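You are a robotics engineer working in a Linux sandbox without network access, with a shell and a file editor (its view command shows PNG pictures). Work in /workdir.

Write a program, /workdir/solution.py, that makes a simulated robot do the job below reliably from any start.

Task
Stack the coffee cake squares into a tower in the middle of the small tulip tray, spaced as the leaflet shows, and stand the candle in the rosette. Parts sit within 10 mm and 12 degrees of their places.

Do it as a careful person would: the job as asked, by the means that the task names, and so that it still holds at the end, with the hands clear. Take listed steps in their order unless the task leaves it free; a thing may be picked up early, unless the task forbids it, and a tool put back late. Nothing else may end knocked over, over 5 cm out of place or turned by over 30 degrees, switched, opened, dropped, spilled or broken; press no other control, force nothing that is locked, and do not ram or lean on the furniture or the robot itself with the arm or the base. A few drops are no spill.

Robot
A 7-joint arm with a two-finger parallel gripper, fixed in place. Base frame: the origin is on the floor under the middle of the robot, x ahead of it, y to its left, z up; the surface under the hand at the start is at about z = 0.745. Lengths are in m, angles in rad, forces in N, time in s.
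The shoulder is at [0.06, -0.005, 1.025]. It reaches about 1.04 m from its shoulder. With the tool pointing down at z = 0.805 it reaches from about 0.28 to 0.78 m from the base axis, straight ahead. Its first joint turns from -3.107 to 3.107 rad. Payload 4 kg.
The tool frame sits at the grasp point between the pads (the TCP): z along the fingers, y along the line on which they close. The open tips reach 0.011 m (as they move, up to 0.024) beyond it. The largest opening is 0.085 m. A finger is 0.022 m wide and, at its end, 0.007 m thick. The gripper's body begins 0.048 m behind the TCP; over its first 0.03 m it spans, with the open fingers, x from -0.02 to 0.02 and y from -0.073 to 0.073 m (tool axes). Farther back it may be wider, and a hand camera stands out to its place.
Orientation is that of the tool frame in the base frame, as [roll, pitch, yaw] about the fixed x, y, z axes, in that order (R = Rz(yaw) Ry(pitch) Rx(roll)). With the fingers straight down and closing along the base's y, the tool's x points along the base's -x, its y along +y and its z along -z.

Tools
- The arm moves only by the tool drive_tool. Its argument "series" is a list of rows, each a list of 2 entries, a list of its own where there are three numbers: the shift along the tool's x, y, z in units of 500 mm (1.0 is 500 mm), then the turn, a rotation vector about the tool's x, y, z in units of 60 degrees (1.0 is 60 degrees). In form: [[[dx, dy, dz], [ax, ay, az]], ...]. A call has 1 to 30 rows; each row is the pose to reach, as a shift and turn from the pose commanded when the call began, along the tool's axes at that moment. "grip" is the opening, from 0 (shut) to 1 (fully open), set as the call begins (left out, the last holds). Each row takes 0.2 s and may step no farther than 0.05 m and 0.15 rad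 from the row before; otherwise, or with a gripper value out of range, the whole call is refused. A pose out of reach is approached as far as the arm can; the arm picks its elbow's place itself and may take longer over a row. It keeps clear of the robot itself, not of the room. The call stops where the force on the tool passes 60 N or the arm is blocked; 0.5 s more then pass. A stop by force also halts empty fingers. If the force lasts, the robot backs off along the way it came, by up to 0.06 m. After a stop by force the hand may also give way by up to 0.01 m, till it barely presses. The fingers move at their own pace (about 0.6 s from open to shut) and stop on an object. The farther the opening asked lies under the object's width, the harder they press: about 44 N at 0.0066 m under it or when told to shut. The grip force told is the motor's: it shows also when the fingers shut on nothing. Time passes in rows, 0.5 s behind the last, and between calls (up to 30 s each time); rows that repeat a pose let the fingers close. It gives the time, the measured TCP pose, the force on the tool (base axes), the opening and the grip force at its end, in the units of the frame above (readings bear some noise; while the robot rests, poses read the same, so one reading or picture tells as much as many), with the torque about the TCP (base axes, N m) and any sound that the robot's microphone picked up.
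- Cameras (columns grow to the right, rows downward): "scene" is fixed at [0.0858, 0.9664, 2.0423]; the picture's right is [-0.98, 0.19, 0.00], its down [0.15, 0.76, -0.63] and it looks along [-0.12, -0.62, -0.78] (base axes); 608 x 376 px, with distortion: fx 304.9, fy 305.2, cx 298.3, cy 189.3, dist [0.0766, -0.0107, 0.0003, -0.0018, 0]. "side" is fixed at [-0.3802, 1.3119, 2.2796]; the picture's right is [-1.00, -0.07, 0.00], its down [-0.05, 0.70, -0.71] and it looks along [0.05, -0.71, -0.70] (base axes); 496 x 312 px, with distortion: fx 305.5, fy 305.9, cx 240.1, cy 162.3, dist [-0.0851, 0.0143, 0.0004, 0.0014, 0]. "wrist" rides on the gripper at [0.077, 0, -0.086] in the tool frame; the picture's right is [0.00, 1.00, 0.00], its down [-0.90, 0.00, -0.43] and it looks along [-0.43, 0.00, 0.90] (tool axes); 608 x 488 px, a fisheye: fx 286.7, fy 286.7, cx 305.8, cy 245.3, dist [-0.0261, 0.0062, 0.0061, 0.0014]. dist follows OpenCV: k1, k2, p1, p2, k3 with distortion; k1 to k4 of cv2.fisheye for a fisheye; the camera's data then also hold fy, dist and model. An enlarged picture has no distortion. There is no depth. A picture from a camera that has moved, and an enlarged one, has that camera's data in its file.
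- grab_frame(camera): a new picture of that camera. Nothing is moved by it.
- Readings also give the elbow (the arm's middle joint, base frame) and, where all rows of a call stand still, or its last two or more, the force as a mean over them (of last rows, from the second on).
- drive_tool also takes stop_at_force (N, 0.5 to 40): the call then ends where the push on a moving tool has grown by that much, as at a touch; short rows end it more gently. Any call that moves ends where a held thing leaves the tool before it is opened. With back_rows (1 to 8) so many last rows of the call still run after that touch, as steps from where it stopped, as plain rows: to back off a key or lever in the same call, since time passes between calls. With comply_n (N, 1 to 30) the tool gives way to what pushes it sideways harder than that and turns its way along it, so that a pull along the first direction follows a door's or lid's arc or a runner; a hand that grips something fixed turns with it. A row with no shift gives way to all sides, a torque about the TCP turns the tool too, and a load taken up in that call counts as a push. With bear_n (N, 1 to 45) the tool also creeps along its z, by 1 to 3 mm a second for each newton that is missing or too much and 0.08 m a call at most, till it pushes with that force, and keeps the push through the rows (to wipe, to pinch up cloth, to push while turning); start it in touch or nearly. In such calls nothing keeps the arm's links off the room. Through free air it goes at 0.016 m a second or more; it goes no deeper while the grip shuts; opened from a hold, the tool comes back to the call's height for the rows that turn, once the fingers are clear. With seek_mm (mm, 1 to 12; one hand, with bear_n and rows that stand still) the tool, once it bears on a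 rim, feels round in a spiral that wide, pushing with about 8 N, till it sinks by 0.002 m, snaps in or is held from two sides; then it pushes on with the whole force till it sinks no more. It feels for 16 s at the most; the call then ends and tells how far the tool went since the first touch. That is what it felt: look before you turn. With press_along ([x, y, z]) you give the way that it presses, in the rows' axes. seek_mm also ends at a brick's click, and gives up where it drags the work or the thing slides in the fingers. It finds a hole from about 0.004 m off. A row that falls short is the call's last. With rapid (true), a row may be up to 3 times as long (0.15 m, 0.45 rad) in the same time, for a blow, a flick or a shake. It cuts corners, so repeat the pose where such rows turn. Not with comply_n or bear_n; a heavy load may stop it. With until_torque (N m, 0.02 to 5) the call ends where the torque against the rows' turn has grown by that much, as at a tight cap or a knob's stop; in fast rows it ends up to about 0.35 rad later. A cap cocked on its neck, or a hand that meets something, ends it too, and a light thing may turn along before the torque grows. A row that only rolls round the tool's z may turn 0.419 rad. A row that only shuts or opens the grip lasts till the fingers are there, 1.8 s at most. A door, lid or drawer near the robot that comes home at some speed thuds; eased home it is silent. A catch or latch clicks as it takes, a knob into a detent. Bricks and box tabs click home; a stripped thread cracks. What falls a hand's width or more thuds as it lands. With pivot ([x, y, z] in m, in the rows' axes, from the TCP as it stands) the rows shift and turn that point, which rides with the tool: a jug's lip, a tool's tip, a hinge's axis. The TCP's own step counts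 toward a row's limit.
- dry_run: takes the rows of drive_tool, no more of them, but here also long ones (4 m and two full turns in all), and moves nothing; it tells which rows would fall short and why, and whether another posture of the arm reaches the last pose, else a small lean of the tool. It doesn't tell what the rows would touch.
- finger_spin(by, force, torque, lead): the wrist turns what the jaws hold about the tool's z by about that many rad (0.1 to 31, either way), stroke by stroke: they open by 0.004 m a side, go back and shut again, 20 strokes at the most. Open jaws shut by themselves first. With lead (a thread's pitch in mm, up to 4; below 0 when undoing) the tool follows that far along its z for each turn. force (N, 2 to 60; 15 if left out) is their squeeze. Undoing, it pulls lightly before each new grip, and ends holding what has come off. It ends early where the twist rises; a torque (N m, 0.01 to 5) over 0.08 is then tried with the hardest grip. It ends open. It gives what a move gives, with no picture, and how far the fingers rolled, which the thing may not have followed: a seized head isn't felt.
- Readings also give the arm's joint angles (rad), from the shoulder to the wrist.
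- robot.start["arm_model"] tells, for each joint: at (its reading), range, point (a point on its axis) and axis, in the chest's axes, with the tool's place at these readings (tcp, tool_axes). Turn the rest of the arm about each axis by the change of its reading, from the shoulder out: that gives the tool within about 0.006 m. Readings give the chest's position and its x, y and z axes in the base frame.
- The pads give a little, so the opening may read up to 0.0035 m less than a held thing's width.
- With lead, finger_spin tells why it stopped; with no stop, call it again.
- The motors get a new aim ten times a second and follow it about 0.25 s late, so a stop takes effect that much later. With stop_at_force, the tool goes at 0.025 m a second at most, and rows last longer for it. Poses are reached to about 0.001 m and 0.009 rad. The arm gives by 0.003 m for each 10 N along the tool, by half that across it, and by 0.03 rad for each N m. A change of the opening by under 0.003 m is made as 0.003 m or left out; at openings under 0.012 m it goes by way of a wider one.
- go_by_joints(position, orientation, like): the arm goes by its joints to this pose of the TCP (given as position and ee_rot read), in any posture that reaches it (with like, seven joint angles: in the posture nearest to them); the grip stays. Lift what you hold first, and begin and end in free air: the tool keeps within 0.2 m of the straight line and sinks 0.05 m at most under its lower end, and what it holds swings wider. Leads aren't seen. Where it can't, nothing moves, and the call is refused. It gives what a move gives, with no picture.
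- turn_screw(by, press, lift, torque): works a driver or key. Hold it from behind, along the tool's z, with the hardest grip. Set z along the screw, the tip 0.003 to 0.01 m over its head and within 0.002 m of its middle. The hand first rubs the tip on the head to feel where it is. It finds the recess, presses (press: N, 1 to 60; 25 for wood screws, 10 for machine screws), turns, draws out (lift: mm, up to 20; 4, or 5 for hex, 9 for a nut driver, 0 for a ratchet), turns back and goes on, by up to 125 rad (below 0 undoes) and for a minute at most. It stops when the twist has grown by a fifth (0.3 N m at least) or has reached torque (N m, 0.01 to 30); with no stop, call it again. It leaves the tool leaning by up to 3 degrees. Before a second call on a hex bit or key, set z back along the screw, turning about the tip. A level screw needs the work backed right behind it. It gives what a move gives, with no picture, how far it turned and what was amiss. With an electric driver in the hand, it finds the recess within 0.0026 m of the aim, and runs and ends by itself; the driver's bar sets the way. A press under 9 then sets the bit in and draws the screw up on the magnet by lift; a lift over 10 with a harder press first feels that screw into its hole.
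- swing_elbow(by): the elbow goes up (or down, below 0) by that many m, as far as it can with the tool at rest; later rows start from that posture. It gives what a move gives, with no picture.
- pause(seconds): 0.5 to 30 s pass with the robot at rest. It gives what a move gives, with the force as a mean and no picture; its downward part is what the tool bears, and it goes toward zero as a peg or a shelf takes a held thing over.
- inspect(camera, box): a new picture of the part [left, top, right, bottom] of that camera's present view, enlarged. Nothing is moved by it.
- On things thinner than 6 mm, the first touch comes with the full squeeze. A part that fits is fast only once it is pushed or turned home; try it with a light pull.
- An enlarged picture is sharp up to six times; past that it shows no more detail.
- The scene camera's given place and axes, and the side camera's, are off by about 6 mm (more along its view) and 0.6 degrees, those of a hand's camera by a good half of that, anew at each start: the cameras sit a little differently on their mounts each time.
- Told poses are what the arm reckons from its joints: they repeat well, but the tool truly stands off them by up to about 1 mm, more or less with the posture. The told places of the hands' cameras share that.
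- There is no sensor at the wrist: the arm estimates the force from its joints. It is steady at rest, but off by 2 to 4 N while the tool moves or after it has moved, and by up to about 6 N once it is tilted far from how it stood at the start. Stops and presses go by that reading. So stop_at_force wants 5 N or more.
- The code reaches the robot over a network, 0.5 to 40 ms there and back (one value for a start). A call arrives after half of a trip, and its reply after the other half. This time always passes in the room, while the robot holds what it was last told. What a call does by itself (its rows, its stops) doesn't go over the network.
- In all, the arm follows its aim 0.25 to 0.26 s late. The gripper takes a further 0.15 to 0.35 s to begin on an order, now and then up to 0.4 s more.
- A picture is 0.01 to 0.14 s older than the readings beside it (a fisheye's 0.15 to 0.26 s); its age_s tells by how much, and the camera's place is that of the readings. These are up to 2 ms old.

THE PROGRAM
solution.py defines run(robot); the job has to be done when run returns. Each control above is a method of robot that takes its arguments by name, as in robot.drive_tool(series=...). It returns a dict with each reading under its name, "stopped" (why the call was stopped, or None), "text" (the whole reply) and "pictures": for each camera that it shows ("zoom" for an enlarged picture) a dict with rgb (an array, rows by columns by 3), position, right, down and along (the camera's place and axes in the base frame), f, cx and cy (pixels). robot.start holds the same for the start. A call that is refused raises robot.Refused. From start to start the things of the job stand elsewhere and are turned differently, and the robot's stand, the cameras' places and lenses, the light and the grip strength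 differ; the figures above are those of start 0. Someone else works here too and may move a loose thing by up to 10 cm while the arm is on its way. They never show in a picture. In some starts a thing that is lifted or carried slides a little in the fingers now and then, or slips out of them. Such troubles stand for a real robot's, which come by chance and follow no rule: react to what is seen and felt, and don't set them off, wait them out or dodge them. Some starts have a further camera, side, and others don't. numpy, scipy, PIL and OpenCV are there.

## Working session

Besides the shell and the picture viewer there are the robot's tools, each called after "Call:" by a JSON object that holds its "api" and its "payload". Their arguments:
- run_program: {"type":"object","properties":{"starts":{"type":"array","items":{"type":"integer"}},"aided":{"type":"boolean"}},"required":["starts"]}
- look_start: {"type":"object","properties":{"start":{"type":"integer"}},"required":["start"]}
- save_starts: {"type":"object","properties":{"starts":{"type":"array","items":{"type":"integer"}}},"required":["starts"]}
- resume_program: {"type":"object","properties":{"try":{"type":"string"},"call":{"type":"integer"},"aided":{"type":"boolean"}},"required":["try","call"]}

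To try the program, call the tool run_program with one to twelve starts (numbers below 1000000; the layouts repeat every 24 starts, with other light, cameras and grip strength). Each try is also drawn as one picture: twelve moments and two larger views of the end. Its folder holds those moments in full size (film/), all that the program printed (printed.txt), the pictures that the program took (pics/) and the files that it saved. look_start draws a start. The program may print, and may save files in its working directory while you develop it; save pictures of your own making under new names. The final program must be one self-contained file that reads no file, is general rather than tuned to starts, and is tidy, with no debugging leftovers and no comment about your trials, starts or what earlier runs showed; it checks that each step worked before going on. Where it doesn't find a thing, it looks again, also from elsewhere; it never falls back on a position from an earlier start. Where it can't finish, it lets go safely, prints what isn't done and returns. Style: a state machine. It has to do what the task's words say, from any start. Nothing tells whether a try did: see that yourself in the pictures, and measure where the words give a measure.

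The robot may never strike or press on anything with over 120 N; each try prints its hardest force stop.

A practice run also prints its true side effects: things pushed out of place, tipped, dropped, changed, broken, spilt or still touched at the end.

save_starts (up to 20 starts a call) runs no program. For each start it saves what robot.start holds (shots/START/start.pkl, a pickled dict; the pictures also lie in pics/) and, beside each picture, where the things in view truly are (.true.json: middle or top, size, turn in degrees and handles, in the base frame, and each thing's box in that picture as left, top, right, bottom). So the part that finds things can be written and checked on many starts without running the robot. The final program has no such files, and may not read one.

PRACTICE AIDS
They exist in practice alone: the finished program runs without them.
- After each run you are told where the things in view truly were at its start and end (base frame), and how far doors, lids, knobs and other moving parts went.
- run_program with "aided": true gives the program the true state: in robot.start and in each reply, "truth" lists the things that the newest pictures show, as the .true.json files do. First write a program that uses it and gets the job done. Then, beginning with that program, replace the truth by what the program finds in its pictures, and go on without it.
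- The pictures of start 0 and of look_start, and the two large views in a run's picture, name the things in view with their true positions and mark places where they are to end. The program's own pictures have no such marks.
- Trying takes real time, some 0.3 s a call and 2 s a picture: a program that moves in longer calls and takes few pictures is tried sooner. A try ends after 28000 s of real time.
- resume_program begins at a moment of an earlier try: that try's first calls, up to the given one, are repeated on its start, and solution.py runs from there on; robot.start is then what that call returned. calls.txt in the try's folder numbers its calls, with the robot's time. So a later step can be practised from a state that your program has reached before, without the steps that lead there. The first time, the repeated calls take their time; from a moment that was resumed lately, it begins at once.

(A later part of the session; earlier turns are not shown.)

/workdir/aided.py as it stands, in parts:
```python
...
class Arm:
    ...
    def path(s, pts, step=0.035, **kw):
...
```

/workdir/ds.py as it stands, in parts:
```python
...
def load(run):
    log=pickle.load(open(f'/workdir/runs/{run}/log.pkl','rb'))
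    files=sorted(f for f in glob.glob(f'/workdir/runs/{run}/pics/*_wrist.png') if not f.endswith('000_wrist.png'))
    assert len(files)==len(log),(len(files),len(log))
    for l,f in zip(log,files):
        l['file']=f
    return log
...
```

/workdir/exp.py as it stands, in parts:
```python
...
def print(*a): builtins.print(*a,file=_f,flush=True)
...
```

View /workdir/runs/044_start5031/film.png

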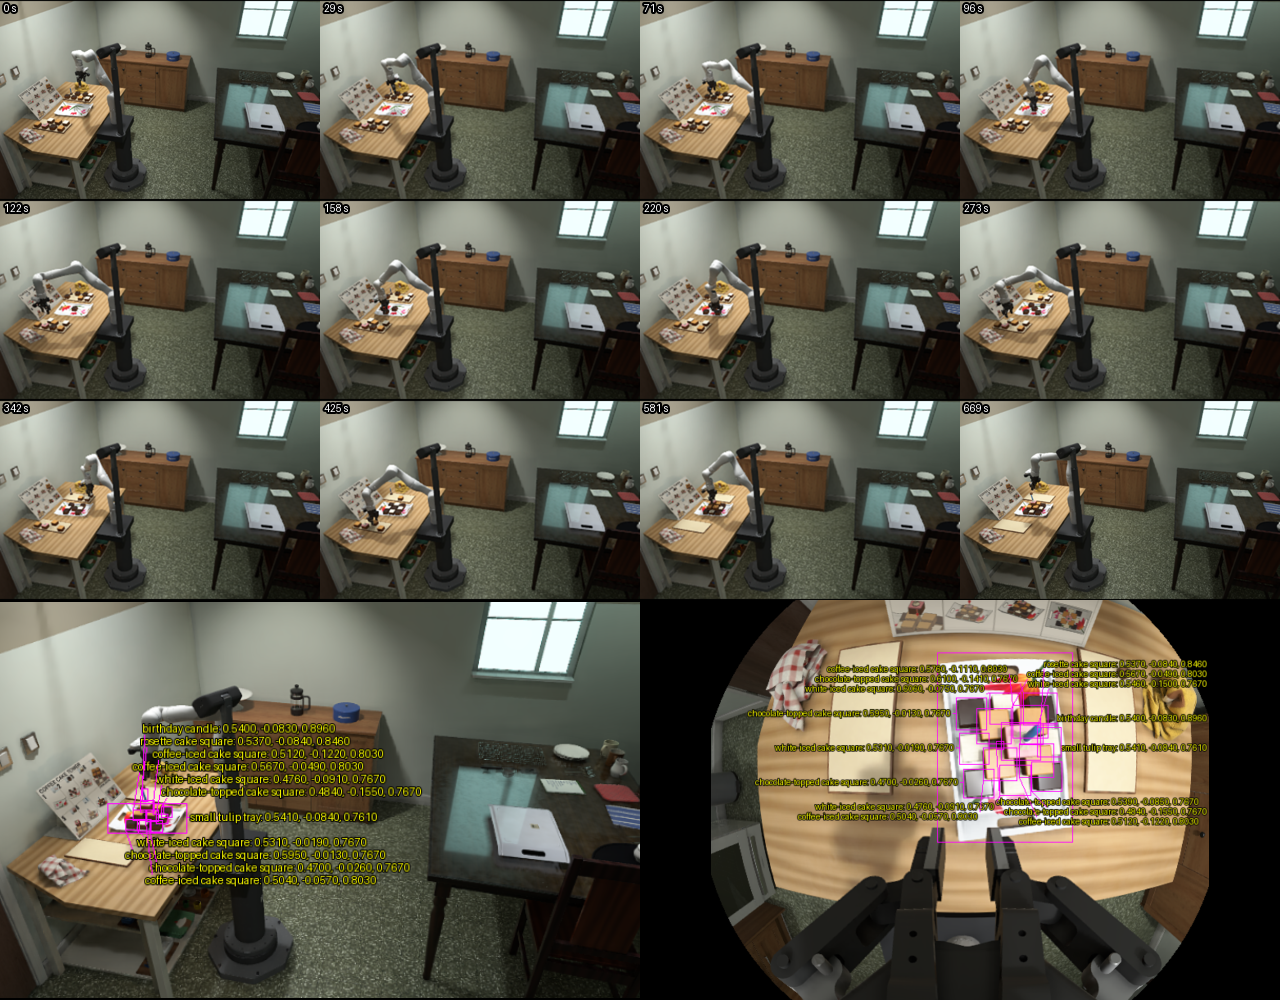

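View /workdir/runs/044_start5032/film.png

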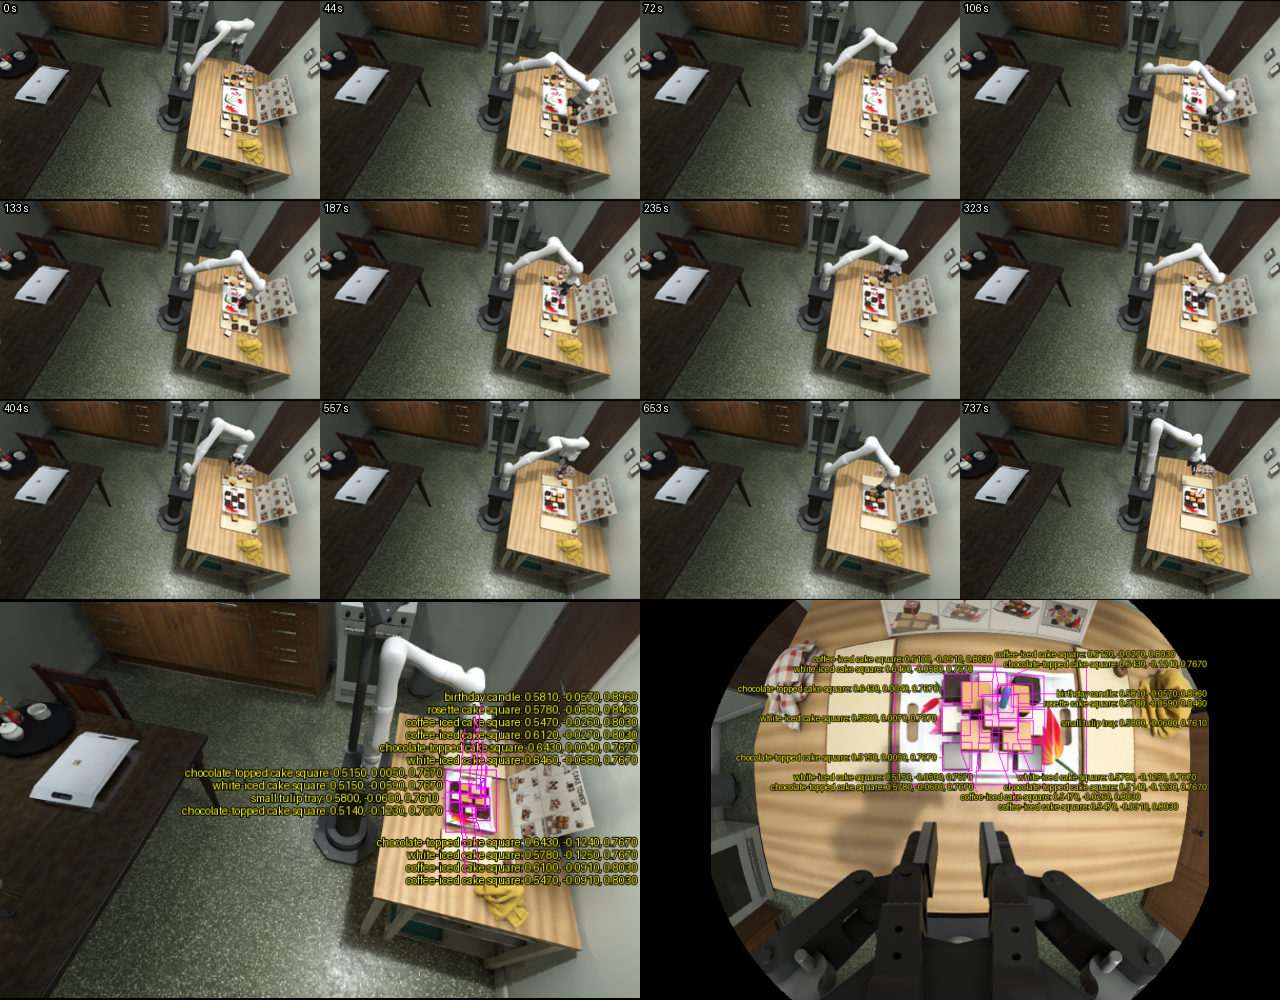

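```bash
cd /workdir; cat > meas044.py <<'EOF'
import numpy as np
# order: choc, white, white, white, choc, choc, white, choc, choc, 4 x coffee, rosette ; (x, y, turn), mm
K = "c w w w c c w c c f f f f r".split()
D = {
5028: ((595,-63,-89), "660 -126 -89;659 -62 -179;596 -129 -89;530 -63 -179;532 -129 -89;529 -1 -179;594 2 -89;595 -63 -89;657 2 -89;626 -30 91;627 -94 -89;561 -32 -178;563 -95 -89;595 -64 -89", (595,-65)),
5029: ((580,-60,-90), "644 -124 -90;645 -59 -180;579 -127 -90;513 -59 -180;516 -125 -90;515 3 -180;579 5 -90;579 -61 -90;643 3 -90;611 -92 -90;547 -93 -90;547 -27 -89;612 -28 -180;579 -61 180", (582,-60)),
5030: ((580,-60,-90), "643 -123 -1;645 -58 -180;579 -126 -90;513 -59 -180;516 -125 -90;515 3 180;579 6 -90;579 -59 -91;643 4 -90;611 -91 -90;548 -92 -90;546 -29 1;612 -26 -179;579 -60 -90", (581,-59)),
5031: ((541,-84,6), "539 -85 -84;531 -19 -83;606 -75 -173;546 -150 -83;595 -13 -174;484 -155 97;476 -91 -84;610 -141 -173;470 -26 -174;567 -49 -83;576 -111 -174;512 -122 -83;504 -57 -84;537 -84 -84", (540,-83)),
5032: ((580,-60,-90), "643 -124 -91;646 -58 -90;578 -125 -90;515 -59 -90;514 -123 -90;515 5 -180;580 7 -90;578 -60 -90;643 4 -90;610 -91 0;612 -27 91;547 -26 -91;547 -91 -90;578 -59 91", (581,-57)),
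5033: ((584,27,-88), "583 26 -88;580 93 -88;585 -39 -88;518 22 2;644 93 -88;516 89 2;650 28 2;522 -40 -87;649 -35 -88;552 -7 -87;615 58 2;549 60 92;616 -5 -88;583 26 -88", (586,26)),
5034: ((580,40,-90), "578 41 -90;577 -25 180;578 108 -90;641 40 -90;514 -23 -90;514 105 0;512 39 -1;642 104 -90;641 -24 -90;545 9 -90;611 70 -1;546 75 90;610 8 -90;578 40 -90", (581,41)),
5035: ((590,-63,-89), "654 -127 -89;656 -62 -179;590 -130 -89;524 -64 -89;527 -128 -89;524 -1 -179;588 3 -89;589 -63 -90;653 1 -89;622 -95 -90;558 -96 -90;558 -30 -90;621 -30 -179;590 -64 -89", (589,-62)),
5036: ((598,-65,-91), "663 -4 -1;533 -63 178;599 0 -91;661 -67 -91;535 1 -91;661 -131 -91;596 -132 -91;598 -65 -92;533 -128 -91;565 -33 -91;629 -34 -92;629 -101 -91;565 -95 -91;598 -65 -91", (601,-66)),
5037: ((580,-17,-90), "514 -81 0;646 -16 179;578 -84 -90;514 -16 -91;644 -82 -90;515 46 180;579 48 -89;579 -18 -90;643 46 -90;610 -49 -90;548 -50 -91;548 16 -90;612 14 89;579 -18 -90", (577,-16)),
5038: ((590,-59,-87), "656 -120 -87;587 7 -87;525 -61 92;653 -56 -87;529 -126 -87;522 2 -177;592 -125 94;590 -60 -87;650 8 -87;623 -89 -87;559 -92 -87;556 -26 -87;620 -24 -177;590 -59 -86", (587,-57)),
5039: ((594,40,-90), "593 40 -90;594 107 -90;593 -25 -90;660 40 0;530 -24 -89;529 104 1;528 39 0;658 104 -90;658 -24 -90;626 71 0;562 9 90;559 72 0;625 9 -90;594 42 -90", (592,39)),
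}
P = 64
S = {"c": [(0,0)]+[(a*P,b*P) for a in (-1,1) for b in (-1,1)], "w": [(P,0),(-P,0),(0,P),(0,-P)],
     "f": [(a*P/2,b*P/2) for a in (-1,1) for b in (-1,1)], "r": [(0,0)]}
for s,(t,txt,c) in D.items():
    a=np.radians(t[2]); R=np.array([[np.cos(a),np.sin(a)],[-np.sin(a),np.cos(a)]])
    used=set(); d=[]; an=[]
    for k,row in zip(K,txt.split(";")):
        x,y,r=map(float,row.split()); p=R@[x-t[0],y-t[1]]
        e=np.linalg.norm(np.array(S[k])-p,axis=1); used.add((k,int(e.argmin()))); d.append(e.min()); an.append(abs((r-t[2]+45)%90-45))
    print(s,"places filled",len(used),"worst mm %.1f"%max(d),"worst deg %.0f"%max(an),"candle mm %.1f"%np.hypot(c[0]-t[0],c[1]-t[1]))
EOF
python3 meas044.py; echo; awk '{print $4}' runs/044_start5031/calls.txt | sort | uniq -c; grep -v -E "^[0-9]+ [0-9.]+ s [a-z_]+$" runs/044_start5031/calls.txt | head; ls runs/044_start5031/pics | wc -l; grep -n "def approach" -A62 solution.py
```

```text
5028 places filled 14 worst mm 2.0 worst deg 1 candle mm 2.0
5029 places filled 14 worst mm 3.2 worst deg 1 candle mm 2.0
5030 places filled 14 worst mm 3.2 worst deg 1 candle mm 1.4
5031 places filled 14 worst mm 4.0 worst deg 1 candle mm 1.4
5032 places filled 14 worst mm 3.0 worst deg 1 candle mm 3.2
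5033 places filled 14 worst mm 3.4 worst deg 1 candle mm 2.2
5034 places filled 14 worst mm 4.5 worst deg 1 candle mm 1.4
5035 places filled 14 worst mm 3.2 worst deg 1 candle mm 1.4
5036 places filled 14 worst mm 3.5 worst deg 1 candle mm 3.2
5037 places filled 14 worst mm 3.6 worst deg 1 candle mm 3.2
5038 places filled 14 worst mm 2.7 worst deg 1 candle mm 3.6
5039 places filled 14 worst mm 3.0 worst deg 1 candle mm 2.2

    270 drive_tool
      1 go_by_joints
    125 grab_frame
     96 pause
256
1530:    def approach(self):
1531-        """Comes down on the thing in stages, and makes sure at each that it is still there."""
1532-        move, manner = self.move, handling(self.move.thing)
1533-        self.travel(raised(move.grasp, manner.hover))
1534-        self.arm.set_opening(move.opening)
1535-        for height in (manner.before_taking, 0, None):
1536-            thing = self.find_again(move.thing, self.arm.look())
1537-            distance, angle = apart(thing, move.thing)
1538-            if distance + 0.03 * angle > 0.005:
1539-                self.arm.follow([raised(move.grasp, manner.hover)])
1540-                return self.plan
1541-            move.thing, move.grasp = thing, move.grasp.carried(move.thing, thing)
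1542-            if height is not None:
1543-                self.arm.follow([raised(move.grasp, height)], gently=True)
1544-        return self.grip
1545-
1546-    def grip(self):
1547-        thing, manner = self.move.thing, handling(self.move.thing)
1548-        if not self.arm.close(manner):
1549-            self.arm.set_opening(self.move.opening)
1550-            raise Upset(f"the grip on the {name_of(thing)} is not sound", thing.centre)
1551-        self.things.remove(thing)
1552-        held = thing.carried(self.arm.tool, ORIGIN).pinched([0, 1, 0], self.arm.opening)
1553-        self.arm.held = held.shifted(held.centre * [0, -1, 0])
1554-        self.arm.follow([raised(self.arm.tool, height) for height in (0.005, 0.02, manner.hover)])
1555-        return self.carry
1556-
1557-    def carry(self):
1558-        self.aim()
1559-        self.travel(raised(self.move.drop, handling(self.arm.held).hover))
1560-        return self.lower
1561-
1562-    def lower(self):
1563-        """Comes down in stages, and aims anew at each from the cargo and the place as they are now."""
1564-        manner = handling(self.arm.held)
1565-        for above, height, rows in ((manner.hover, manner.before_setting, 1),
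1566-                                    (manner.before_setting, manner.gap, manner.last_rows)):
1567-            view = self.arm.look()
1568-            self.arm.check_cargo(view, self.things)
1569-            if self.place is not None:
1570-                self.check_tray(view)
1571-                if self.arm.held.kind == "candle":
1572-                    self.check_rosette(view)
1573-            self.aim()
1574-            shift = raised(self.move.drop, above).centre - self.arm.tool.centre
1575-            if np.hypot(*shift[:2]) > 0.005 or apart(self.move.drop, self.arm.tool)[1] > 0.12:
1576-                self.arm.follow([raised(self.arm.tool, manner.hover - above)])
1577-                return self.carry
1578-            levels = np.linspace(above, height, rows + 1)
1579-            self.arm.follow([raised(self.move.drop, level) for level in levels], gently=True)
1580-        return self.release
1581-
1582-    def release(self):
1583-        manner, cargo = handling(self.arm.held), self.arm.cargo
1584-        self.arm.set_opening(manner.release)
1585-        self.arm.held, self.move.thing = None, cargo.pinched(UP, FULL_OPENING)
1586-        if self.place is not None:
1587-            self.tries[self.place] += 1
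1588-            self.layers_checked = min(self.layers_checked, PLACES[self.place][3])
1589-        self.arm.wait_for_fingers()
1590-        self.arm.follow([raised(self.arm.tool, height) for height in (0.01, 0.03, manner.hover)])
1591-        return self.check
1592-
```

```bash
cd /workdir; ls runs/044_start5031/pics | head -6; python3 - <<'EOF'
import json,glob,os
for f in sorted(glob.glob('runs/044_start5031/pics/*wrist*.json')):
    j=json.load(open(f)); p=j.get('position')
    print(os.path.basename(f)[:4],[round(v,3) for v in p], end=' | ')
EOF
echo; grep -n "def follow" -A48 solution.py; grep -n "^class Handling" -A32 solution.py
```

```text
000_scene.json
000_scene.png
000_side.json
000_side.png
000_wrist.json
000_wrist.png
000_ [0.413, -0.235, 1.091] | 004_ [0.598, -0.001, 1.185] | 008_ [0.486, -0.002, 1.019] | 012_ [0.623, -0.029, 1.059] | 014_ [0.596, -0.174, 1.019] | 017_ [0.458, -0.151, 1.06] | 020_ [0.483, -0.347, 1.059] | 023_ [0.603, -0.418, 1.019] | 026_ [0.679, -0.292, 1.059] | 029_ [0.562, -0.217, 1.019] | 033_ [0.552, 0.237, 1.02] | 037_ [0.685, 0.278, 1.059] | 039_ [0.73, 0.137, 1.019] | 043_ [0.599, 0.092, 1.059] | 047_ [0.732, -0.281, 0.936] | 049_ [0.732, -0.281, 0.903] | 052_ [0.732, -0.281, 0.878] | 062_ [0.615, -0.076, 0.932] | 065_ [0.617, -0.075, 0.88] | 074_ [0.617, -0.075, 0.932] | 079_ [0.647, 0.248, 0.938] | 081_ [0.648, 0.246, 0.903] | 087_ [0.545, 0.15, 1.059] | 090_ [0.669, 0.214, 1.019] | 093_ [0.603, 0.347, 1.059] | 096_ [0.478, 0.288, 1.019] | 101_ [0.637, -0.365, 0.937] | 103_ [0.638, -0.364, 0.903] | 105_ [0.639, -0.365, 0.878] | 117_ [0.673, -0.005, 0.934] | 119_ [0.675, -0.004, 0.88] | 129_ [0.673, -0.004, 0.933] | 134_ [0.575, 0.326, 0.936] | 136_ [0.574, 0.327, 0.903] | 138_ [0.574, 0.327, 0.878] | 148_ [0.688, -0.131, 0.933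] | 152_ [0.688, -0.131, 0.882] | 159_ [0.69, -0.13, 0.931] | 163_ [0.721, -0.364, 0.944] | 165_ [0.722, -0.363, 0.91] | 167_ [0.721, -0.362, 0.886] | 176_ [0.477, -0.093, 0.94] | 178_ [0.476, -0.091, 0.889] | 187_ [0.475, -0.089, 0.943] | 193_ [0.728, -0.18, 0.909] | 195_ [0.727, -0.177, 0.875] | 197_ [0.728, -0.179, 0.851] | 206_ [0.496, -0.259, 0.907] | 209_ [0.491, -0.242, 0.92] | 213_ [0.494, -0.252, 0.865] | 220_ [0.495, -0.26, 0.911] | 225_ [0.726, 0.16, 0.938] | 227_ [0.728, 0.16, 0.904] | 229_ [0.729, 0.161, 0.877] | 240_ [0.616, -0.153, 0.933] | 243_ [0.616, -0.152, 0.883] | 251_ [0.616, -0.151, 0.934] | 255_ [0.565, 0.165, 0.937] | 257_ [0.567, 0.165, 0.903] | 259_ [0.569, 0.164, 0.877] | 268_ [0.553, -0.083, 0.932] | 271_ [0.553, -0.082, 0.881] | 278_ [0.553, -0.084, 0.935] | 281_ [0.572, -0.371, 0.937] | 283_ [0.575, -0.37, 0.903] | 285_ [0.575, -0.373, 0.878] | 298_ [0.609, -0.012, 0.933] | 300_ [0.609, -0.01, 0.885] | 309_ [0.609, -0.01, 0.938] | 312_ [0.57, -0.275, 0.937] | 314_ [0.572, -0.275, 0.904] | 316_ [0.575, -0.274, 0.877] | 325_ [0.624, -0.142, 0.932] | 327_ [0.623, -0.141, 0.88] | 335_ [0.623, -0.14, 0.932] | 338_ [0.486, 0.002, 1.019] | 341_ [0.624, -0.024, 1.059] | 343_ [0.598, -0.169, 1.019] | 345_ [0.461, -0.148, 1.06] | 349_ [0.669, 0.173, 0.938] | 351_ [0.669, 0.171, 0.905] | 353_ [0.669, 0.171, 0.879] | 364_ [0.643, -0.042, 0.97] | 366_ [0.643, -0.041, 0.92] | 373_ [0.64, -0.041, 0.973] | 378_ [0.567, 0.251, 0.937] | 380_ [0.568, 0.25, 0.904] | 382_ [0.57, 0.25, 0.878] | 394_ [0.586, -0.188, 0.968] | 396_ [0.586, -0.188, 0.917] | 404_ [0.586, -0.186, 0.97] | 408_ [0.652, -0.278, 0.938] | 410_ [0.653, -0.277, 0.903] | 412_ [0.655, -0.277, 0.878] | 421_ [0.582, -0.048, 0.969] | 424_ [0.581, -0.048, 0.917] | 432_ [0.583, -0.049, 0.969] | 435_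 [0.798, 0.236, 0.944] | 437_ [0.798, 0.238, 0.911] | 439_ [0.798, 0.237, 0.887] | 448_ [0.579, -0.115, 0.975] | 450_ [0.576, -0.114, 0.925] | 457_ [0.58, -0.113, 0.977] | 459_ [0.487, 0.002, 1.019] | 461_ [0.624, -0.025, 1.059] | 464_ [0.599, -0.169, 1.019] | 466_ [0.46, -0.148, 1.06] | 470_ [0.727, 0.237, 0.938] | 472_ [0.729, 0.236, 0.903] | 474_ [0.73, 0.236, 0.878] | 483_ [0.616, -0.076, 1.005] | 486_ [0.616, -0.076, 0.954] | 493_ [0.616, -0.077, 1.006] | 495_ [0.487, 0.003, 1.019] | 497_ [0.624, -0.025, 1.06] | 499_ [0.598, -0.17, 1.019] | 501_ [0.461, -0.148, 1.06] | 505_ [0.627, -0.366, 0.938] | 508_ [0.624, -0.367, 0.916] | 510_ [0.624, -0.367, 0.867] | 519_ [0.649, -0.091, 1.038] | 522_ [0.649, -0.091, 0.987] | 531_ [0.487, 0.002, 1.089] | 534_ [0.625, -0.025, 1.089] | 536_ [0.598, -0.169, 1.089] | 538_ [0.459, -0.148, 1.089] | 
1121:    def follow(self, waypoints, gently=False):
1122-        """Moves through the waypoints and comes to rest on the last; gently, it stops at a touch."""
1123-        end, options = waypoints[-1], {"stop_at_force": TOUCH} if gently else {}
1124-        ahead = [pose for start, stop in zip([self.tool] + waypoints, waypoints) for pose in between(start, stop)]
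1125-        for _ in range(8):
1126-            rows = (between(self.tool, ahead[0]) + ahead[1:] + [end])[:30]
1127-            self.drive(rows, **options)
1128-            if self.stopped:
1129-                self.review_stop()
1130-            gaps = [distance + 0.2 * angle for distance, angle in (apart(self.tool, pose) for pose in ahead[:30])]
1131-            ahead = ahead[len(gaps) - np.argmin(gaps[::-1]):] or [end]
1132-            distance, angle = apart(self.tool, end)
1133-            if len(ahead) == 1 and (distance < 0.0008 and angle < 0.01 or len(rows) == 2 and distance < 0.002):
1134-                return
1135-        raise Upset("the arm did not reach its pose", end.centre)
1136-
1137-    def review_stop(self):
1138-        """A light grip may feel empty for a moment; any other stop is an upset."""
1139-        reason = self.stopped
1140-        if not (self.held and "left the tool" in reason):
1141-            raise Upset(f"the arm was stopped ({reason})", self.tool.centre)
1142-        self.wait_for_fingers()
1143-        if not self.feels_cargo():
1144-            self.check_cargo(self.look(), [])
1145-
1146-    def set_opening(self, opening):
1147-        self.drive([self.tool], grip=opening / FULL_OPENING)
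1148-
1149-    def wait_for_fingers(self):
1150-        """Waits till the fingers have come to rest, and tells whether they have."""
1151-        readings = []
1152-        for _ in range(12):
1153-            self.call(self.robot.pause, seconds=0.5)
1154-            readings = readings[-2:] + [(self.opening, self.squeeze)]
1155-            if len(readings) == 3 and (np.ptp(readings, axis=0) < [0.0012, 1.5 + 0.2 * self.squeeze]).all():
1156-                self.opening, self.squeeze = np.mean(readings, axis=0)
1157-                return True
1158-        return False
1159-
1160-    def close(self, manner):
1161-        """Closes in small steps, so that the pads arrive slowly, and tells whether the hold is sound."""
1162-        least, most = manner.squeeze
1163-        self.set_opening(manner.grip + FINGER_STEP)
1164-        for opening in (manner.grip, manner.grip, manner.grip - FINGER_STEP):
1165-            self.set_opening(opening)
1166-            steady = self.wait_for_fingers()
1167-            if self.squeeze > least:
1168-                return steady and self.squeeze < most and self.opening < manner.width + 0.002
1169-        return False
758:class Handling:
759-    """How a sort of thing is taken and set down."""
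760-    width: float
761-    openings: tuple     # on the way in, roomiest first
762-    grip: float
763-    release: float
764-    squeeze: tuple      # least and most finger force of a sound hold
765-    depth: float        # from the TCP to the thing's centre
766-    lean: float         # the tool's lean that shows it best
767-    slack: float        # how far beside its place it may be set to give the fingers room
768-    hover: float        # heights over the end pose at which the hand stops to look
769-    before_taking: float
770-    before_setting: float
771-    gap: float          # how far over its place it is let go
772-    last_rows: int      # for the last stretch down; many make a touch gentle
773-
774-
775-CAKE_HANDLING = Handling(width=0.048, openings=(0.062, 0.054), grip=0.0444, release=0.052, squeeze=(0.75, 6),
776-                         depth=0.02, lean=0.0, slack=0.002,
777-                         hover=0.06, before_taking=0.026, before_setting=0.008, gap=0.0005, last_rows=1)
778-CANDLE_HANDLING = Handling(width=0.01, openings=(0.034, 0.022), grip=0.008, release=0.024, squeeze=(1.5, 60),
779-                           depth=0.012, lean=-0.4, slack=0.0,
780-                           hover=0.07, before_taking=0.05, before_setting=0.021, gap=0.003, last_rows=14)
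781-
782-
783-def handling(thing):
784-    return CANDLE_HANDLING if thing.kind == "candle" else CAKE_HANDLING
785-
786-
787-def tool_axes(yaw, roll, lean):
788-    """The tool points down, leaning away from the camera's side by `lean` and rolled about the level."""
789-    return Rotation.from_euler("ZXY", [yaw, roll, -lean]).as_matrix() @ DOWN
790-
```

```bash
cd /workdir; mkdir -p v; python3 - <<'EOF'
from PIL import Image
ims=[Image.open(f'runs/044_start5031/pics/{n}_wrist.png').convert('RGB') for n in ('079','081','134','136')]
w,h=ims[0].size
s=Image.new('RGB',(2*w,2*h))
for i,im in enumerate(ims): s.paste(im,((i%2)*w,(i//2)*h))
s.save('v/stop5031.png')
EOF
sed -n 68,86p runs/044_start5031/calls.txt; grep -n "^TOUCH" solution.py
```

```text
68 111.8 s drive_tool
69 112.7 s drive_tool
70 112.7 s grab_frame
71 116.7 s drive_tool
72 117.6 s drive_tool
73 117.6 s grab_frame
74 121.6 s drive_tool
75 121.7 s grab_frame
76 125.6 s drive_tool
77 126.6 s drive_tool
78 126.6 s grab_frame
79 133.6 s drive_tool
80 134.5 s drive_tool
81 135.2 s drive_tool
82 135.2 s grab_frame
83 137.4 s drive_tool
84 137.4 s grab_frame
85 139.2 s drive_tool
86 139.2 s grab_frame
1055:TOUCH = 7.0
```

View /workdir/v/stop5031.png

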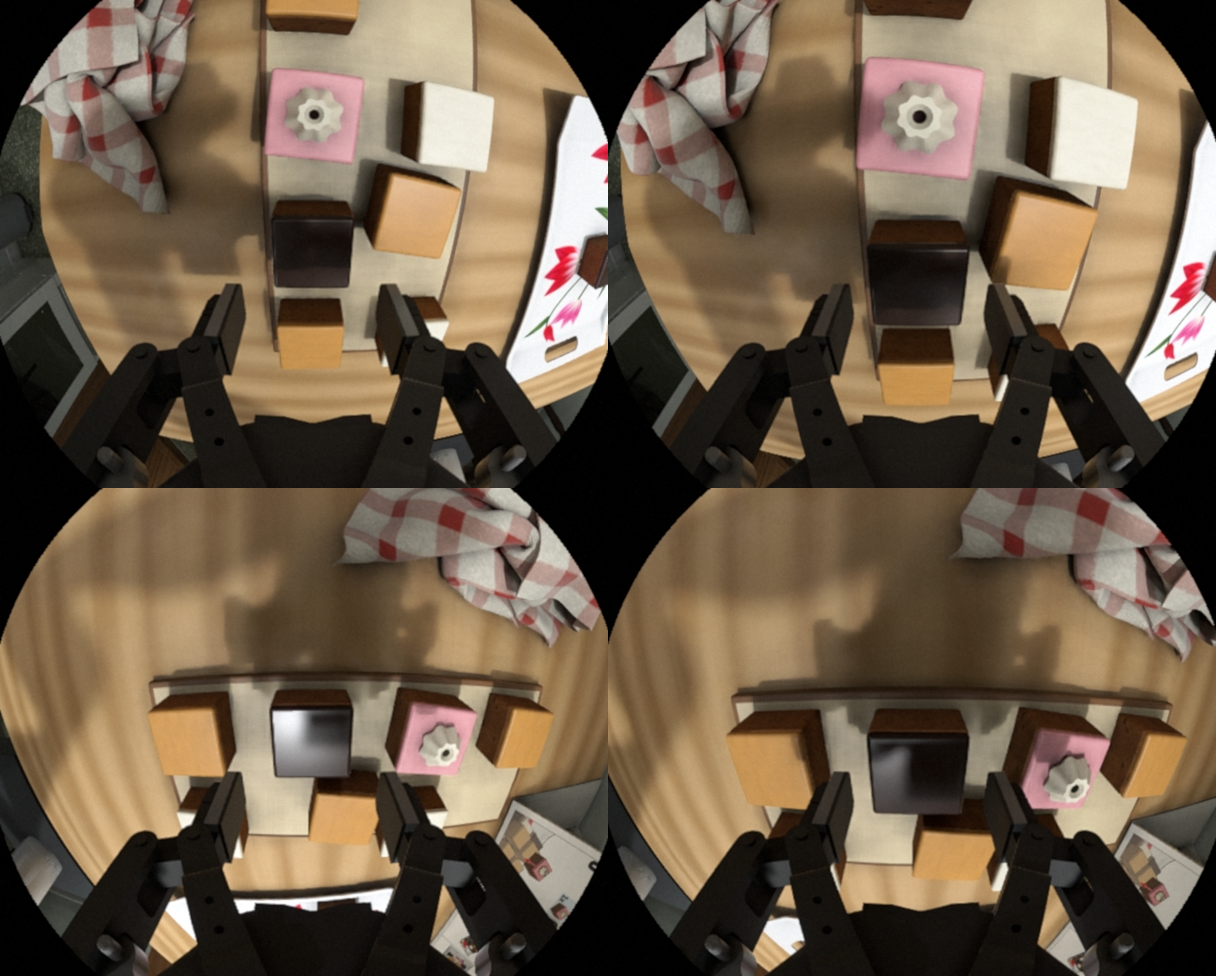

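```bash
cd /workdir; python3 - <<'EOF'
from PIL import Image
ims=[Image.open(f'runs/044_start5031/pics/{n}_wrist.png').convert('RGB') for n in ('037','043','090','378')]
w,h=ims[0].size
s=Image.new('RGB',(2*w,2*h))
for i,im in enumerate(ims): s.paste(im,((i%2)*w,(i//2)*h))
s.save('v/stop5031b.png')
EOF
wc -l src/*; cat build.sh; sed -n 1225,1645p solution.py
```

```text
  306 src/a_things.py
  436 src/b_vision.py
  307 src/c_planning.py
  144 src/d_arm.py
  452 src/e_job.py
   94 src/z_debug.py
 1739 total
#!/bin/sh
cd /workdir
if [ "$1" = final ]; then cat src/[a-y]_*.py > solution.py; else cat src/[a-z]_*.py > solution.py; fi
python -m py_compile solution.py && wc -l solution.py


class Job:
    """The state machine. Each state does one step, checks it and returns the next state.

    start > find_tray > search > plan > approach > grip > carry > lower > release > check > plan ...
    A step that fails raises an Upset, which leads to search and from there to plan again."""

    def __init__(self, robot):
        self.arm = Arm(robot)
        self.planner = Planner()
        self.tray = None
        self.things = []            # cakes and candle as last seen, without the one in the hand
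        self.home_spots = []        # where cakes stood at first: flat places to put one aside
        self.candle_home = None
        self.searches = []          # where to look next while something is missing
        self.layers_checked = 0
        self.tries = Counter()      # by place: how often it was filled
        self.detours = 0            # moves made only to clear the way
        self.stuck = None           # the thing that these moves are to free
        self.dead_ends = 0          # how often no move was found
        self.place = None           # index in PLACES of the place being filled; None when putting aside
        self.move = None
        self.upsets = 0

    def run(self):
        state = self.start
        for _ in range(MOST_STEPS):
            try:
                state = state()
            except Upset as upset:
                state = self.recover(upset, state)
            if state is None:
                break
        self.wind_up()

    # ---- what is known

    @property
    def scene(self):
        return self.things + [part for part in (self.tray, self.candle_home and self.candle_home.holder) if part]

    @property
    def missing(self):
        return NEEDED - Counter(thing.kind for thing in self.things + [self.arm.held] if thing)

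    def goal(self, place):
        kind, along, across, layer = PLACES[place]
        if kind == "candle":
            seat = self.goal(place - 1).out(UP * CANDLE_SEAT)
            middle = next((thing.out(UP * CAKE_HALF[2]) for thing in self.things if thing.kind == "rosette"), seat)
            return Candle(np.r_[middle[:2], seat[2]], np.eye(3))
        centre = [along * PITCH, across * PITCH, TRAY_FLOOR + (2 * layer + 1) * CAKE_HALF[2]]
        return Cake(self.tray.out(centre), self.tray.axes, kind)

    def progress(self, strict=True):
        """The places that are still open, the next one first, and the things that fill none."""
        open_places, spare = [], list(self.things)
        for place in range(len(PLACES)):
            goal = self.goal(place)
            thing = min((thing for thing in spare if thing.kind == goal.kind),
                        key=lambda thing: misfit(thing, goal), default=None)
            easy_to_redo = (strict and thing and thing.kind != "candle" and self.tries[place] < 3
                            and not lying_on(thing, self.things))
            if thing and misfit(thing, goal) < (WELL_PLACED if easy_to_redo else STILL_PLACED):
                spare.remove(thing)
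            else:
                open_places.append(place)
        return open_places, spare

    # ---- moving and looking

    def travel(self, tool):
        if self.arm.contorted:
            self.arm.follow([within_reach(self.arm.tool.shifted(UP * (OVERVIEW.centre - self.arm.tool.centre)))])
            self.arm.unfold(OVERVIEW)
        self.arm.follow(Obstacles(self.scene).route(self.arm.tool, tool, self.arm.shape))

    def look_from(self, stations):
        """A picture from each station, beginning with the end of the list that is nearer in yaw."""
        views = []
        first, last = (abs(attitude(tool)[0] - attitude(self.arm.tool)[0]) for tool in (stations[0], stations[-1]))
        for tool in stations if first < last else stations[::-1]:
            lift = Obstacles(self.scene).lift(tool.out(self.arm.shape), 0.03)
            self.travel(within_reach(tool.shifted(UP * max(lift, 0))))
            views.append(self.arm.look())
            if self.arm.held:
                self.arm.check_cargo(views[-1], self.things)
                views[-1].hide(self.arm.cargo.boxes)
        return views

    def update_tray(self, views):
        """Follows the tray, and what stands on it, to where the pictures show it."""
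        sights = sights_of(views, self.things)
        fit = fit_tray(self.tray, sights)
        if fit.support < 0.75:
            fit = max(fit, search_tray(sights_of(views), self.tray.centre[2]), key=lambda fit: fit.support)
        if fit.support < 0.6:
            raise Upset("the tray is not to be seen clearly", self.tray.centre)
        self.things = [thing.carried(self.tray, fit.thing) if self.tray.holds(thing) else thing
                       for thing in self.things]
        self.tray = fit.thing

    def update_things(self, views, area, thorough):
        """Measures the known things in the area anew, forgets those that are gone and finds the missing."""
        table, unseen = self.tray.centre[2], []
        for thing in sorted(self.things, key=lambda thing: -thing.centre[2]):
            if within(area, thing):
                others = [other for other in self.things if other is not thing]
                sighting = sight_resting(thing, sights_of(views, others))
                hidden = sighting.points < 40
                if sighting.sure and not hidden and overlap(sighting.thing, others) < 0.008:
                    others.append(sighting.thing)
                elif hidden or lying_on(thing, others):
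                    others.append(thing)
                else:
                    unseen.append(thing)
                self.things = others
        self.things += find_cakes(views, area, table, self.things, self.missing, thorough)
        covered = [thing for thing in unseen if self.missing[thing.kind] and overlap(thing, self.things) < 0.008]
        if covered:
            wanted = self.missing - Counter(thing.kind for thing in covered)
            covers = find_cakes(views, area, table, self.things + covered, wanted, thorough)
            self.things += covers + [thing for thing in covered if lying_on(thing, covers)]
        if self.missing["candle"]:
            self.things += find_candle(views, area, table, self.things)
        self.note_homes()

    def note_homes(self):
        for thing in self.things:
            if thing.tilt > 0.2 or self.tray.holds(thing):
                continue
            spot = thing.out(UP * (SPIKE_TIP if thing.kind == "candle" else -CAKE_HALF[2]))
            if spot[2] > TABLE_HEIGHT + 0.022:
                continue
            if thing.kind == "candle":
                self.candle_home = Candle(spot - UP * SPIKE_TIP, np.eye(3))
            elif all(np.linalg.norm(spot - old) > 0.02 for old in self.home_spots):
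                self.home_spots.append(spot)

    def check_tray(self, view):
        sights = sights_of([view], self.things + ([self.arm.cargo] if self.arm.held else []))
        fit = fit_tray(self.tray, sights, spread=(0.003, 0.003, 0.015), reaches=(0.006, 0.003, 0.002))
        shift, _ = apart(self.arm.tool.carried(self.tray, fit.thing), self.arm.tool)
        least_support, most_shift = (0.35, 2 * SAME_PLACE) if self.arm.slanted else (0.6, SAME_PLACE)
        if fit.points >= 20 and (fit.support < least_support or shift > most_shift):
            raise Upset("the tray has moved", self.tray.centre)

    def find_again(self, thing, view):
        """Measures a thing that should be right under the hand, unless the cargo hides it, and keeps the result."""
        others = [other for other in self.things if other is not thing]
        sights = sights_of([view], others + ([self.arm.cargo] if self.arm.held else []))
        if self.arm.held and sight(thing, sights, AT_REST).points < 24:
            return thing
        sighting = sight_near(thing, sights, AT_REST)
        if not sighting.sure:
            raise Upset(f"the {name_of(thing)} is not where it was expected", thing.centre)
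        self.things = others + [sighting.thing]
        self.note_homes()
        return sighting.thing

    def check_rosette(self, view):
        """Follows the rosette if it has moved; else this one picture is averaged with the earlier ones."""
        rosette = next(thing for thing in self.things if thing.kind == "rosette")
        seen = self.find_again(rosette, view)
        shift = seen.centre - rosette.centre
        if np.hypot(*shift[:2]) < SAME_PLACE:
            self.things[self.things.index(seen)] = rosette if self.arm.slanted else rosette.shifted(shift / 2)

    # ---- choosing the next move

    def free_spots(self, thing):
        """The roomiest flat spots, on the boards or the tray, that the next place does not need."""
        others = [other for other in self.scene if other is not thing]
        wanted = [self.goal(place) for place in self.progress()[0][:1]]
        floor = [self.goal(place).centre - UP * CAKE_HALF[2] for place, entry in enumerate(PLACES) if entry[3] == 0]
        spots = [spot for spot in self.home_spots if not self.tray.holds(Frame(spot, np.eye(3)))] + floor
        columns = [box.column() for other in others + wanted for box in other.boxes]
        rooms = [min(column.distance(spot + UP * CAKE_HALF[2]) for column in columns) for spot in spots]
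        return [spots[k] for k in np.argsort(rooms)[::-1][:5] if rooms[k] > 0.036]

    def aside(self, thing):
        """Poses in which the thing can be put down out of the way."""
        if thing.kind == "candle":
            return equivalents(self.candle_home) if self.candle_home else []
        return [pose for spot in self.free_spots(thing) for pose in ways_to_rest(thing, spot)]

    def move_aside(self, things, scene):
        """The best move that puts one of the things aside: righted if that can be done, else as it lies."""
        return (self.planner.move([(thing, self.aside(thing)) for thing in things], scene)
                or self.planner.move([(thing, [facing_robot(thing, spot) for spot in self.free_spots(thing)])
                                      for thing in things if thing.tilt > 0.9], scene))

    def hindrances(self, thing):
        """What lies on the thing, or else the neighbours that keep the hand from it or prop it up."""
        def free_without(others):
            gone = others + [top for other in others for top in lying_on(other, self.things)]
            return self.move_aside([thing], [part for part in self.scene if part not in gone])

        near = [other for other in self.things if other is not thing and apart(thing, other)[0] < 0.1]
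        return (lying_on(thing, self.things) or [other for other in near if free_without([other])]
                or (near if free_without(near) else [other for other in near if overlap(thing, [other]) > -0.004]))

    def make_way(self, things):
        """A move that puts aside one of the things or, failing that, what hinders one."""
        for _ in range(5):
            move = self.move_aside([thing for thing in things if not lying_on(thing, self.things)], self.scene)
            if move or not things:
                return move
            things = self.hindrances(things[0])
        return None

    def choose_move(self, place, spare):
        """Fills the place if it can, else clears the way for that. What has strayed onto the tray goes first."""
        goal = self.goal(place)
        stuck = [thing for thing in self.things if self.stuck and apart(thing, self.stuck)[0] < 0.015]
        intruders = [thing for thing in in_the_way(goal, self.things)
                     if thing.kind != "rosette" or goal.kind != "candle"]
        strays = [thing for thing in spare if self.tray.holds(thing) and (thing.tilt > 0.3 or thing.kind == goal.kind)]
        candidates = [thing for thing in intruders or strays or spare if thing.kind == goal.kind]
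        free = [] if stuck or len(intruders) > 1 else [one for one in candidates if not lying_on(one, self.things)]
        crowd = [thing for thing in spare if apart(thing, goal)[0] < 0.08]
        awkward = stuck or intruders or strays or crowd or candidates
        for least_room in (SNUG_ROOM, LEAST_ROOM):
            self.planner.least_room = least_room
            self.place, self.stuck = place, None
            self.move = self.planner.move([(thing, equivalents(goal)) for thing in free], self.scene)
            if awkward and not self.move:
                self.place, self.stuck, self.move = None, awkward[0], self.make_way(awkward)
                self.detours += bool(self.move)
            if self.move:
                break

    def aim(self):
        """Works out the tool pose that sets the cargo down, from how it sits in the hand now."""
        held, obstacles = self.arm.held, Obstacles(self.scene)
        goals = [self.move.goal] if self.place is None else equivalents(self.goal(self.place))
        choice = self.planner.drop(held, goals, obstacles, self.move.drop)
        if not choice:
            self.place = None
            choice = (self.planner.drop(held, self.aside(self.arm.cargo), obstacles, self.move.drop)
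                      or self.planner.drop(held, [self.move.thing], obstacles, self.move.grasp))
        if not choice:
            raise Upset(f"there is no way to set the {name_of(held)} down", self.move.goal.centre)
        self.move.goal, self.move.drop = choice

    # ---- states

    def start(self):
        self.arm.unfold(OVERVIEW)
        return self.find_tray

    def find_tray(self):
        """Finds the tray, and with it how the camera sits on its mount and tints its pictures."""
        for aside in (0, 0, 0.25, -0.25, 0):
            rough = search_tray(sights_of(self.look_from([OVERVIEW.shifted(np.array([0, aside, 0]))])), TABLE_HEIGHT)
            if rough.support < 0.2:
                continue
            views = self.look_from(stations_around(rough.thing.centre))
            fit = calibrate(rough.thing, views)
            if fit.support > 0.85:
                self.tray, self.arm.mount, self.arm.white = fit.thing, fit.step[4:], colour_cast(fit.thing, views)
                self.searches = [(part, thorough) for thorough in (False, True) for part in self.parts_of_table()]
                return self.search
        return None

    def parts_of_table(self):
        return [np.array([x, self.tray.centre[1] + y, TABLE_HEIGHT]) for x, y in TABLE_PARTS]

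    def plan_searches(self, spot):
        spot = np.r_[np.clip(spot[:2], *WORK_AREA), TABLE_HEIGHT]
        parts = sorted(self.parts_of_table(), key=lambda part: np.linalg.norm(part - spot))
        self.searches = [(part, True) for part in [spot] + parts]

    def search(self):
        spot, thorough = self.searches[0]
        views, area = self.look_from(stations_around(spot)), area_around(spot)
        if within(area, self.tray):
            self.update_tray(views)
        self.update_things(views, area, thorough)
        self.searches.pop(0)
        return self.plan

    def plan(self):
        if self.missing and self.searches:
            return self.search
        open_places, spare = self.progress()
        if self.arm.held:
            if self.place not in open_places[:1] or in_the_way(self.goal(self.place), spare):
                self.place, self.move.goal = None, next(iter(self.aside(self.arm.cargo)), self.move.thing)
            return self.carry
        layer = PLACES[open_places[0] if open_places else -1][3]
        if self.layers_checked < layer:
            self.layers_checked = layer
            self.plan_searches(self.tray.centre)
            return self.search
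        if not open_places or self.detours > MOST_DETOURS:
            return None
        self.choose_move(open_places[0], spare)
        if self.move:
            return self.approach
        self.dead_ends += 1
        self.plan_searches((self.stuck or self.tray).centre)
        return self.search if self.dead_ends <= MOST_DEAD_ENDS else None

    def approach(self):
        """Comes down on the thing in stages, and makes sure at each that it is still there."""
        move, manner = self.move, handling(self.move.thing)
        self.travel(raised(move.grasp, manner.hover))
        self.arm.set_opening(move.opening)
        for height in (manner.before_taking, 0, None):
            thing = self.find_again(move.thing, self.arm.look())
            distance, angle = apart(thing, move.thing)
            if distance + 0.03 * angle > 0.005:
                self.arm.follow([raised(move.grasp, manner.hover)])
                return self.plan
            move.thing, move.grasp = thing, move.grasp.carried(move.thing, thing)
            if height is not None:
                self.arm.follow([raised(move.grasp, height)], gently=True)
        return self.grip

    def grip(self):
        thing, manner = self.move.thing, handling(self.move.thing)
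        if not self.arm.close(manner):
            self.arm.set_opening(self.move.opening)
            raise Upset(f"the grip on the {name_of(thing)} is not sound", thing.centre)
        self.things.remove(thing)
        held = thing.carried(self.arm.tool, ORIGIN).pinched([0, 1, 0], self.arm.opening)
        self.arm.held = held.shifted(held.centre * [0, -1, 0])
        self.arm.follow([raised(self.arm.tool, height) for height in (0.005, 0.02, manner.hover)])
        return self.carry

    def carry(self):
        self.aim()
        self.travel(raised(self.move.drop, handling(self.arm.held).hover))
        return self.lower

    def lower(self):
        """Comes down in stages, and aims anew at each from the cargo and the place as they are now."""
        manner = handling(self.arm.held)
        for above, height, rows in ((manner.hover, manner.before_setting, 1),
                                    (manner.before_setting, manner.gap, manner.last_rows)):
            view = self.arm.look()
            self.arm.check_cargo(view, self.things)
            if self.place is not None:
                self.check_tray(view)
                if self.arm.held.kind == "candle":
                    self.check_rosette(view)
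            self.aim()
            shift = raised(self.move.drop, above).centre - self.arm.tool.centre
            if np.hypot(*shift[:2]) > 0.005 or apart(self.move.drop, self.arm.tool)[1] > 0.12:
                self.arm.follow([raised(self.arm.tool, manner.hover - above)])
                return self.carry
            levels = np.linspace(above, height, rows + 1)
            self.arm.follow([raised(self.move.drop, level) for level in levels], gently=True)
        return self.release

    def release(self):
        manner, cargo = handling(self.arm.held), self.arm.cargo
        self.arm.set_opening(manner.release)
        self.arm.held, self.move.thing = None, cargo.pinched(UP, FULL_OPENING)
        if self.place is not None:
            self.tries[self.place] += 1
            self.layers_checked = min(self.layers_checked, PLACES[self.place][3])
        self.arm.wait_for_fingers()
        self.arm.follow([raised(self.arm.tool, height) for height in (0.01, 0.03, manner.hover)])
        return self.check

    def check(self):
        """Looks at what was set down: from all sides if it was let go tilted or is the candle, which may lean."""
        thing = self.move.thing
        if thing.tilt < 0.25:
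            self.things.append(thing)
        if thing.tilt >= 0.25 or thing.kind == "candle":
            self.plan_searches(thing.centre)
            return self.search
        view = self.arm.look()
        if self.place is not None:
            self.check_tray(view)
        self.find_again(thing, view)
        return self.plan

    def recover(self, upset, state):
        """Notes what failed, and goes on by looking around where it happened."""
        print(f"{state.__name__}: {upset}")
        self.upsets += 1
        if self.upsets > MOST_UPSETS:
            return None
        if self.tray is None:
            return self.start
        if state in (self.approach, self.grip) and not self.arm.held:
            self.planner.failures.append(self.move.grasp)
        elif state in (self.carry, self.lower) and self.arm.held:
            self.planner.failures.append(self.move.drop)
        self.plan_searches(upset.spot)
        return self.search

    def wind_up(self):
        """Sets down what is still held, takes the hand clear and tells what isn't done."""
        try:
            if self.arm.held:
                self.travel(raised(self.move.grasp, handling(self.arm.held).hover))
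                self.arm.follow([self.move.grasp], gently=True)
        except Upset as upset:
            print(f"putting back: {upset}")
        try:
            if self.arm.held:
                self.arm.set_opening(handling(self.arm.held).release)
                self.arm.held = None
            self.travel(OVERVIEW.shifted(np.array([-0.1, 0, 0])))
        except Upset as upset:
            print(f"withdrawing: {upset}")
        undone = self.progress(strict=False)[0] if self.tray else range(len(PLACES))
        if undone:
            print("Not done: " + ", ".join(f"{PLACES[place][0]} in layer {PLACES[place][3] + 1}" for place in undone))
        else:
            print("Done: the tower stands and the candle is in the rosette.")


def run(robot):
    Job(robot).run()
```

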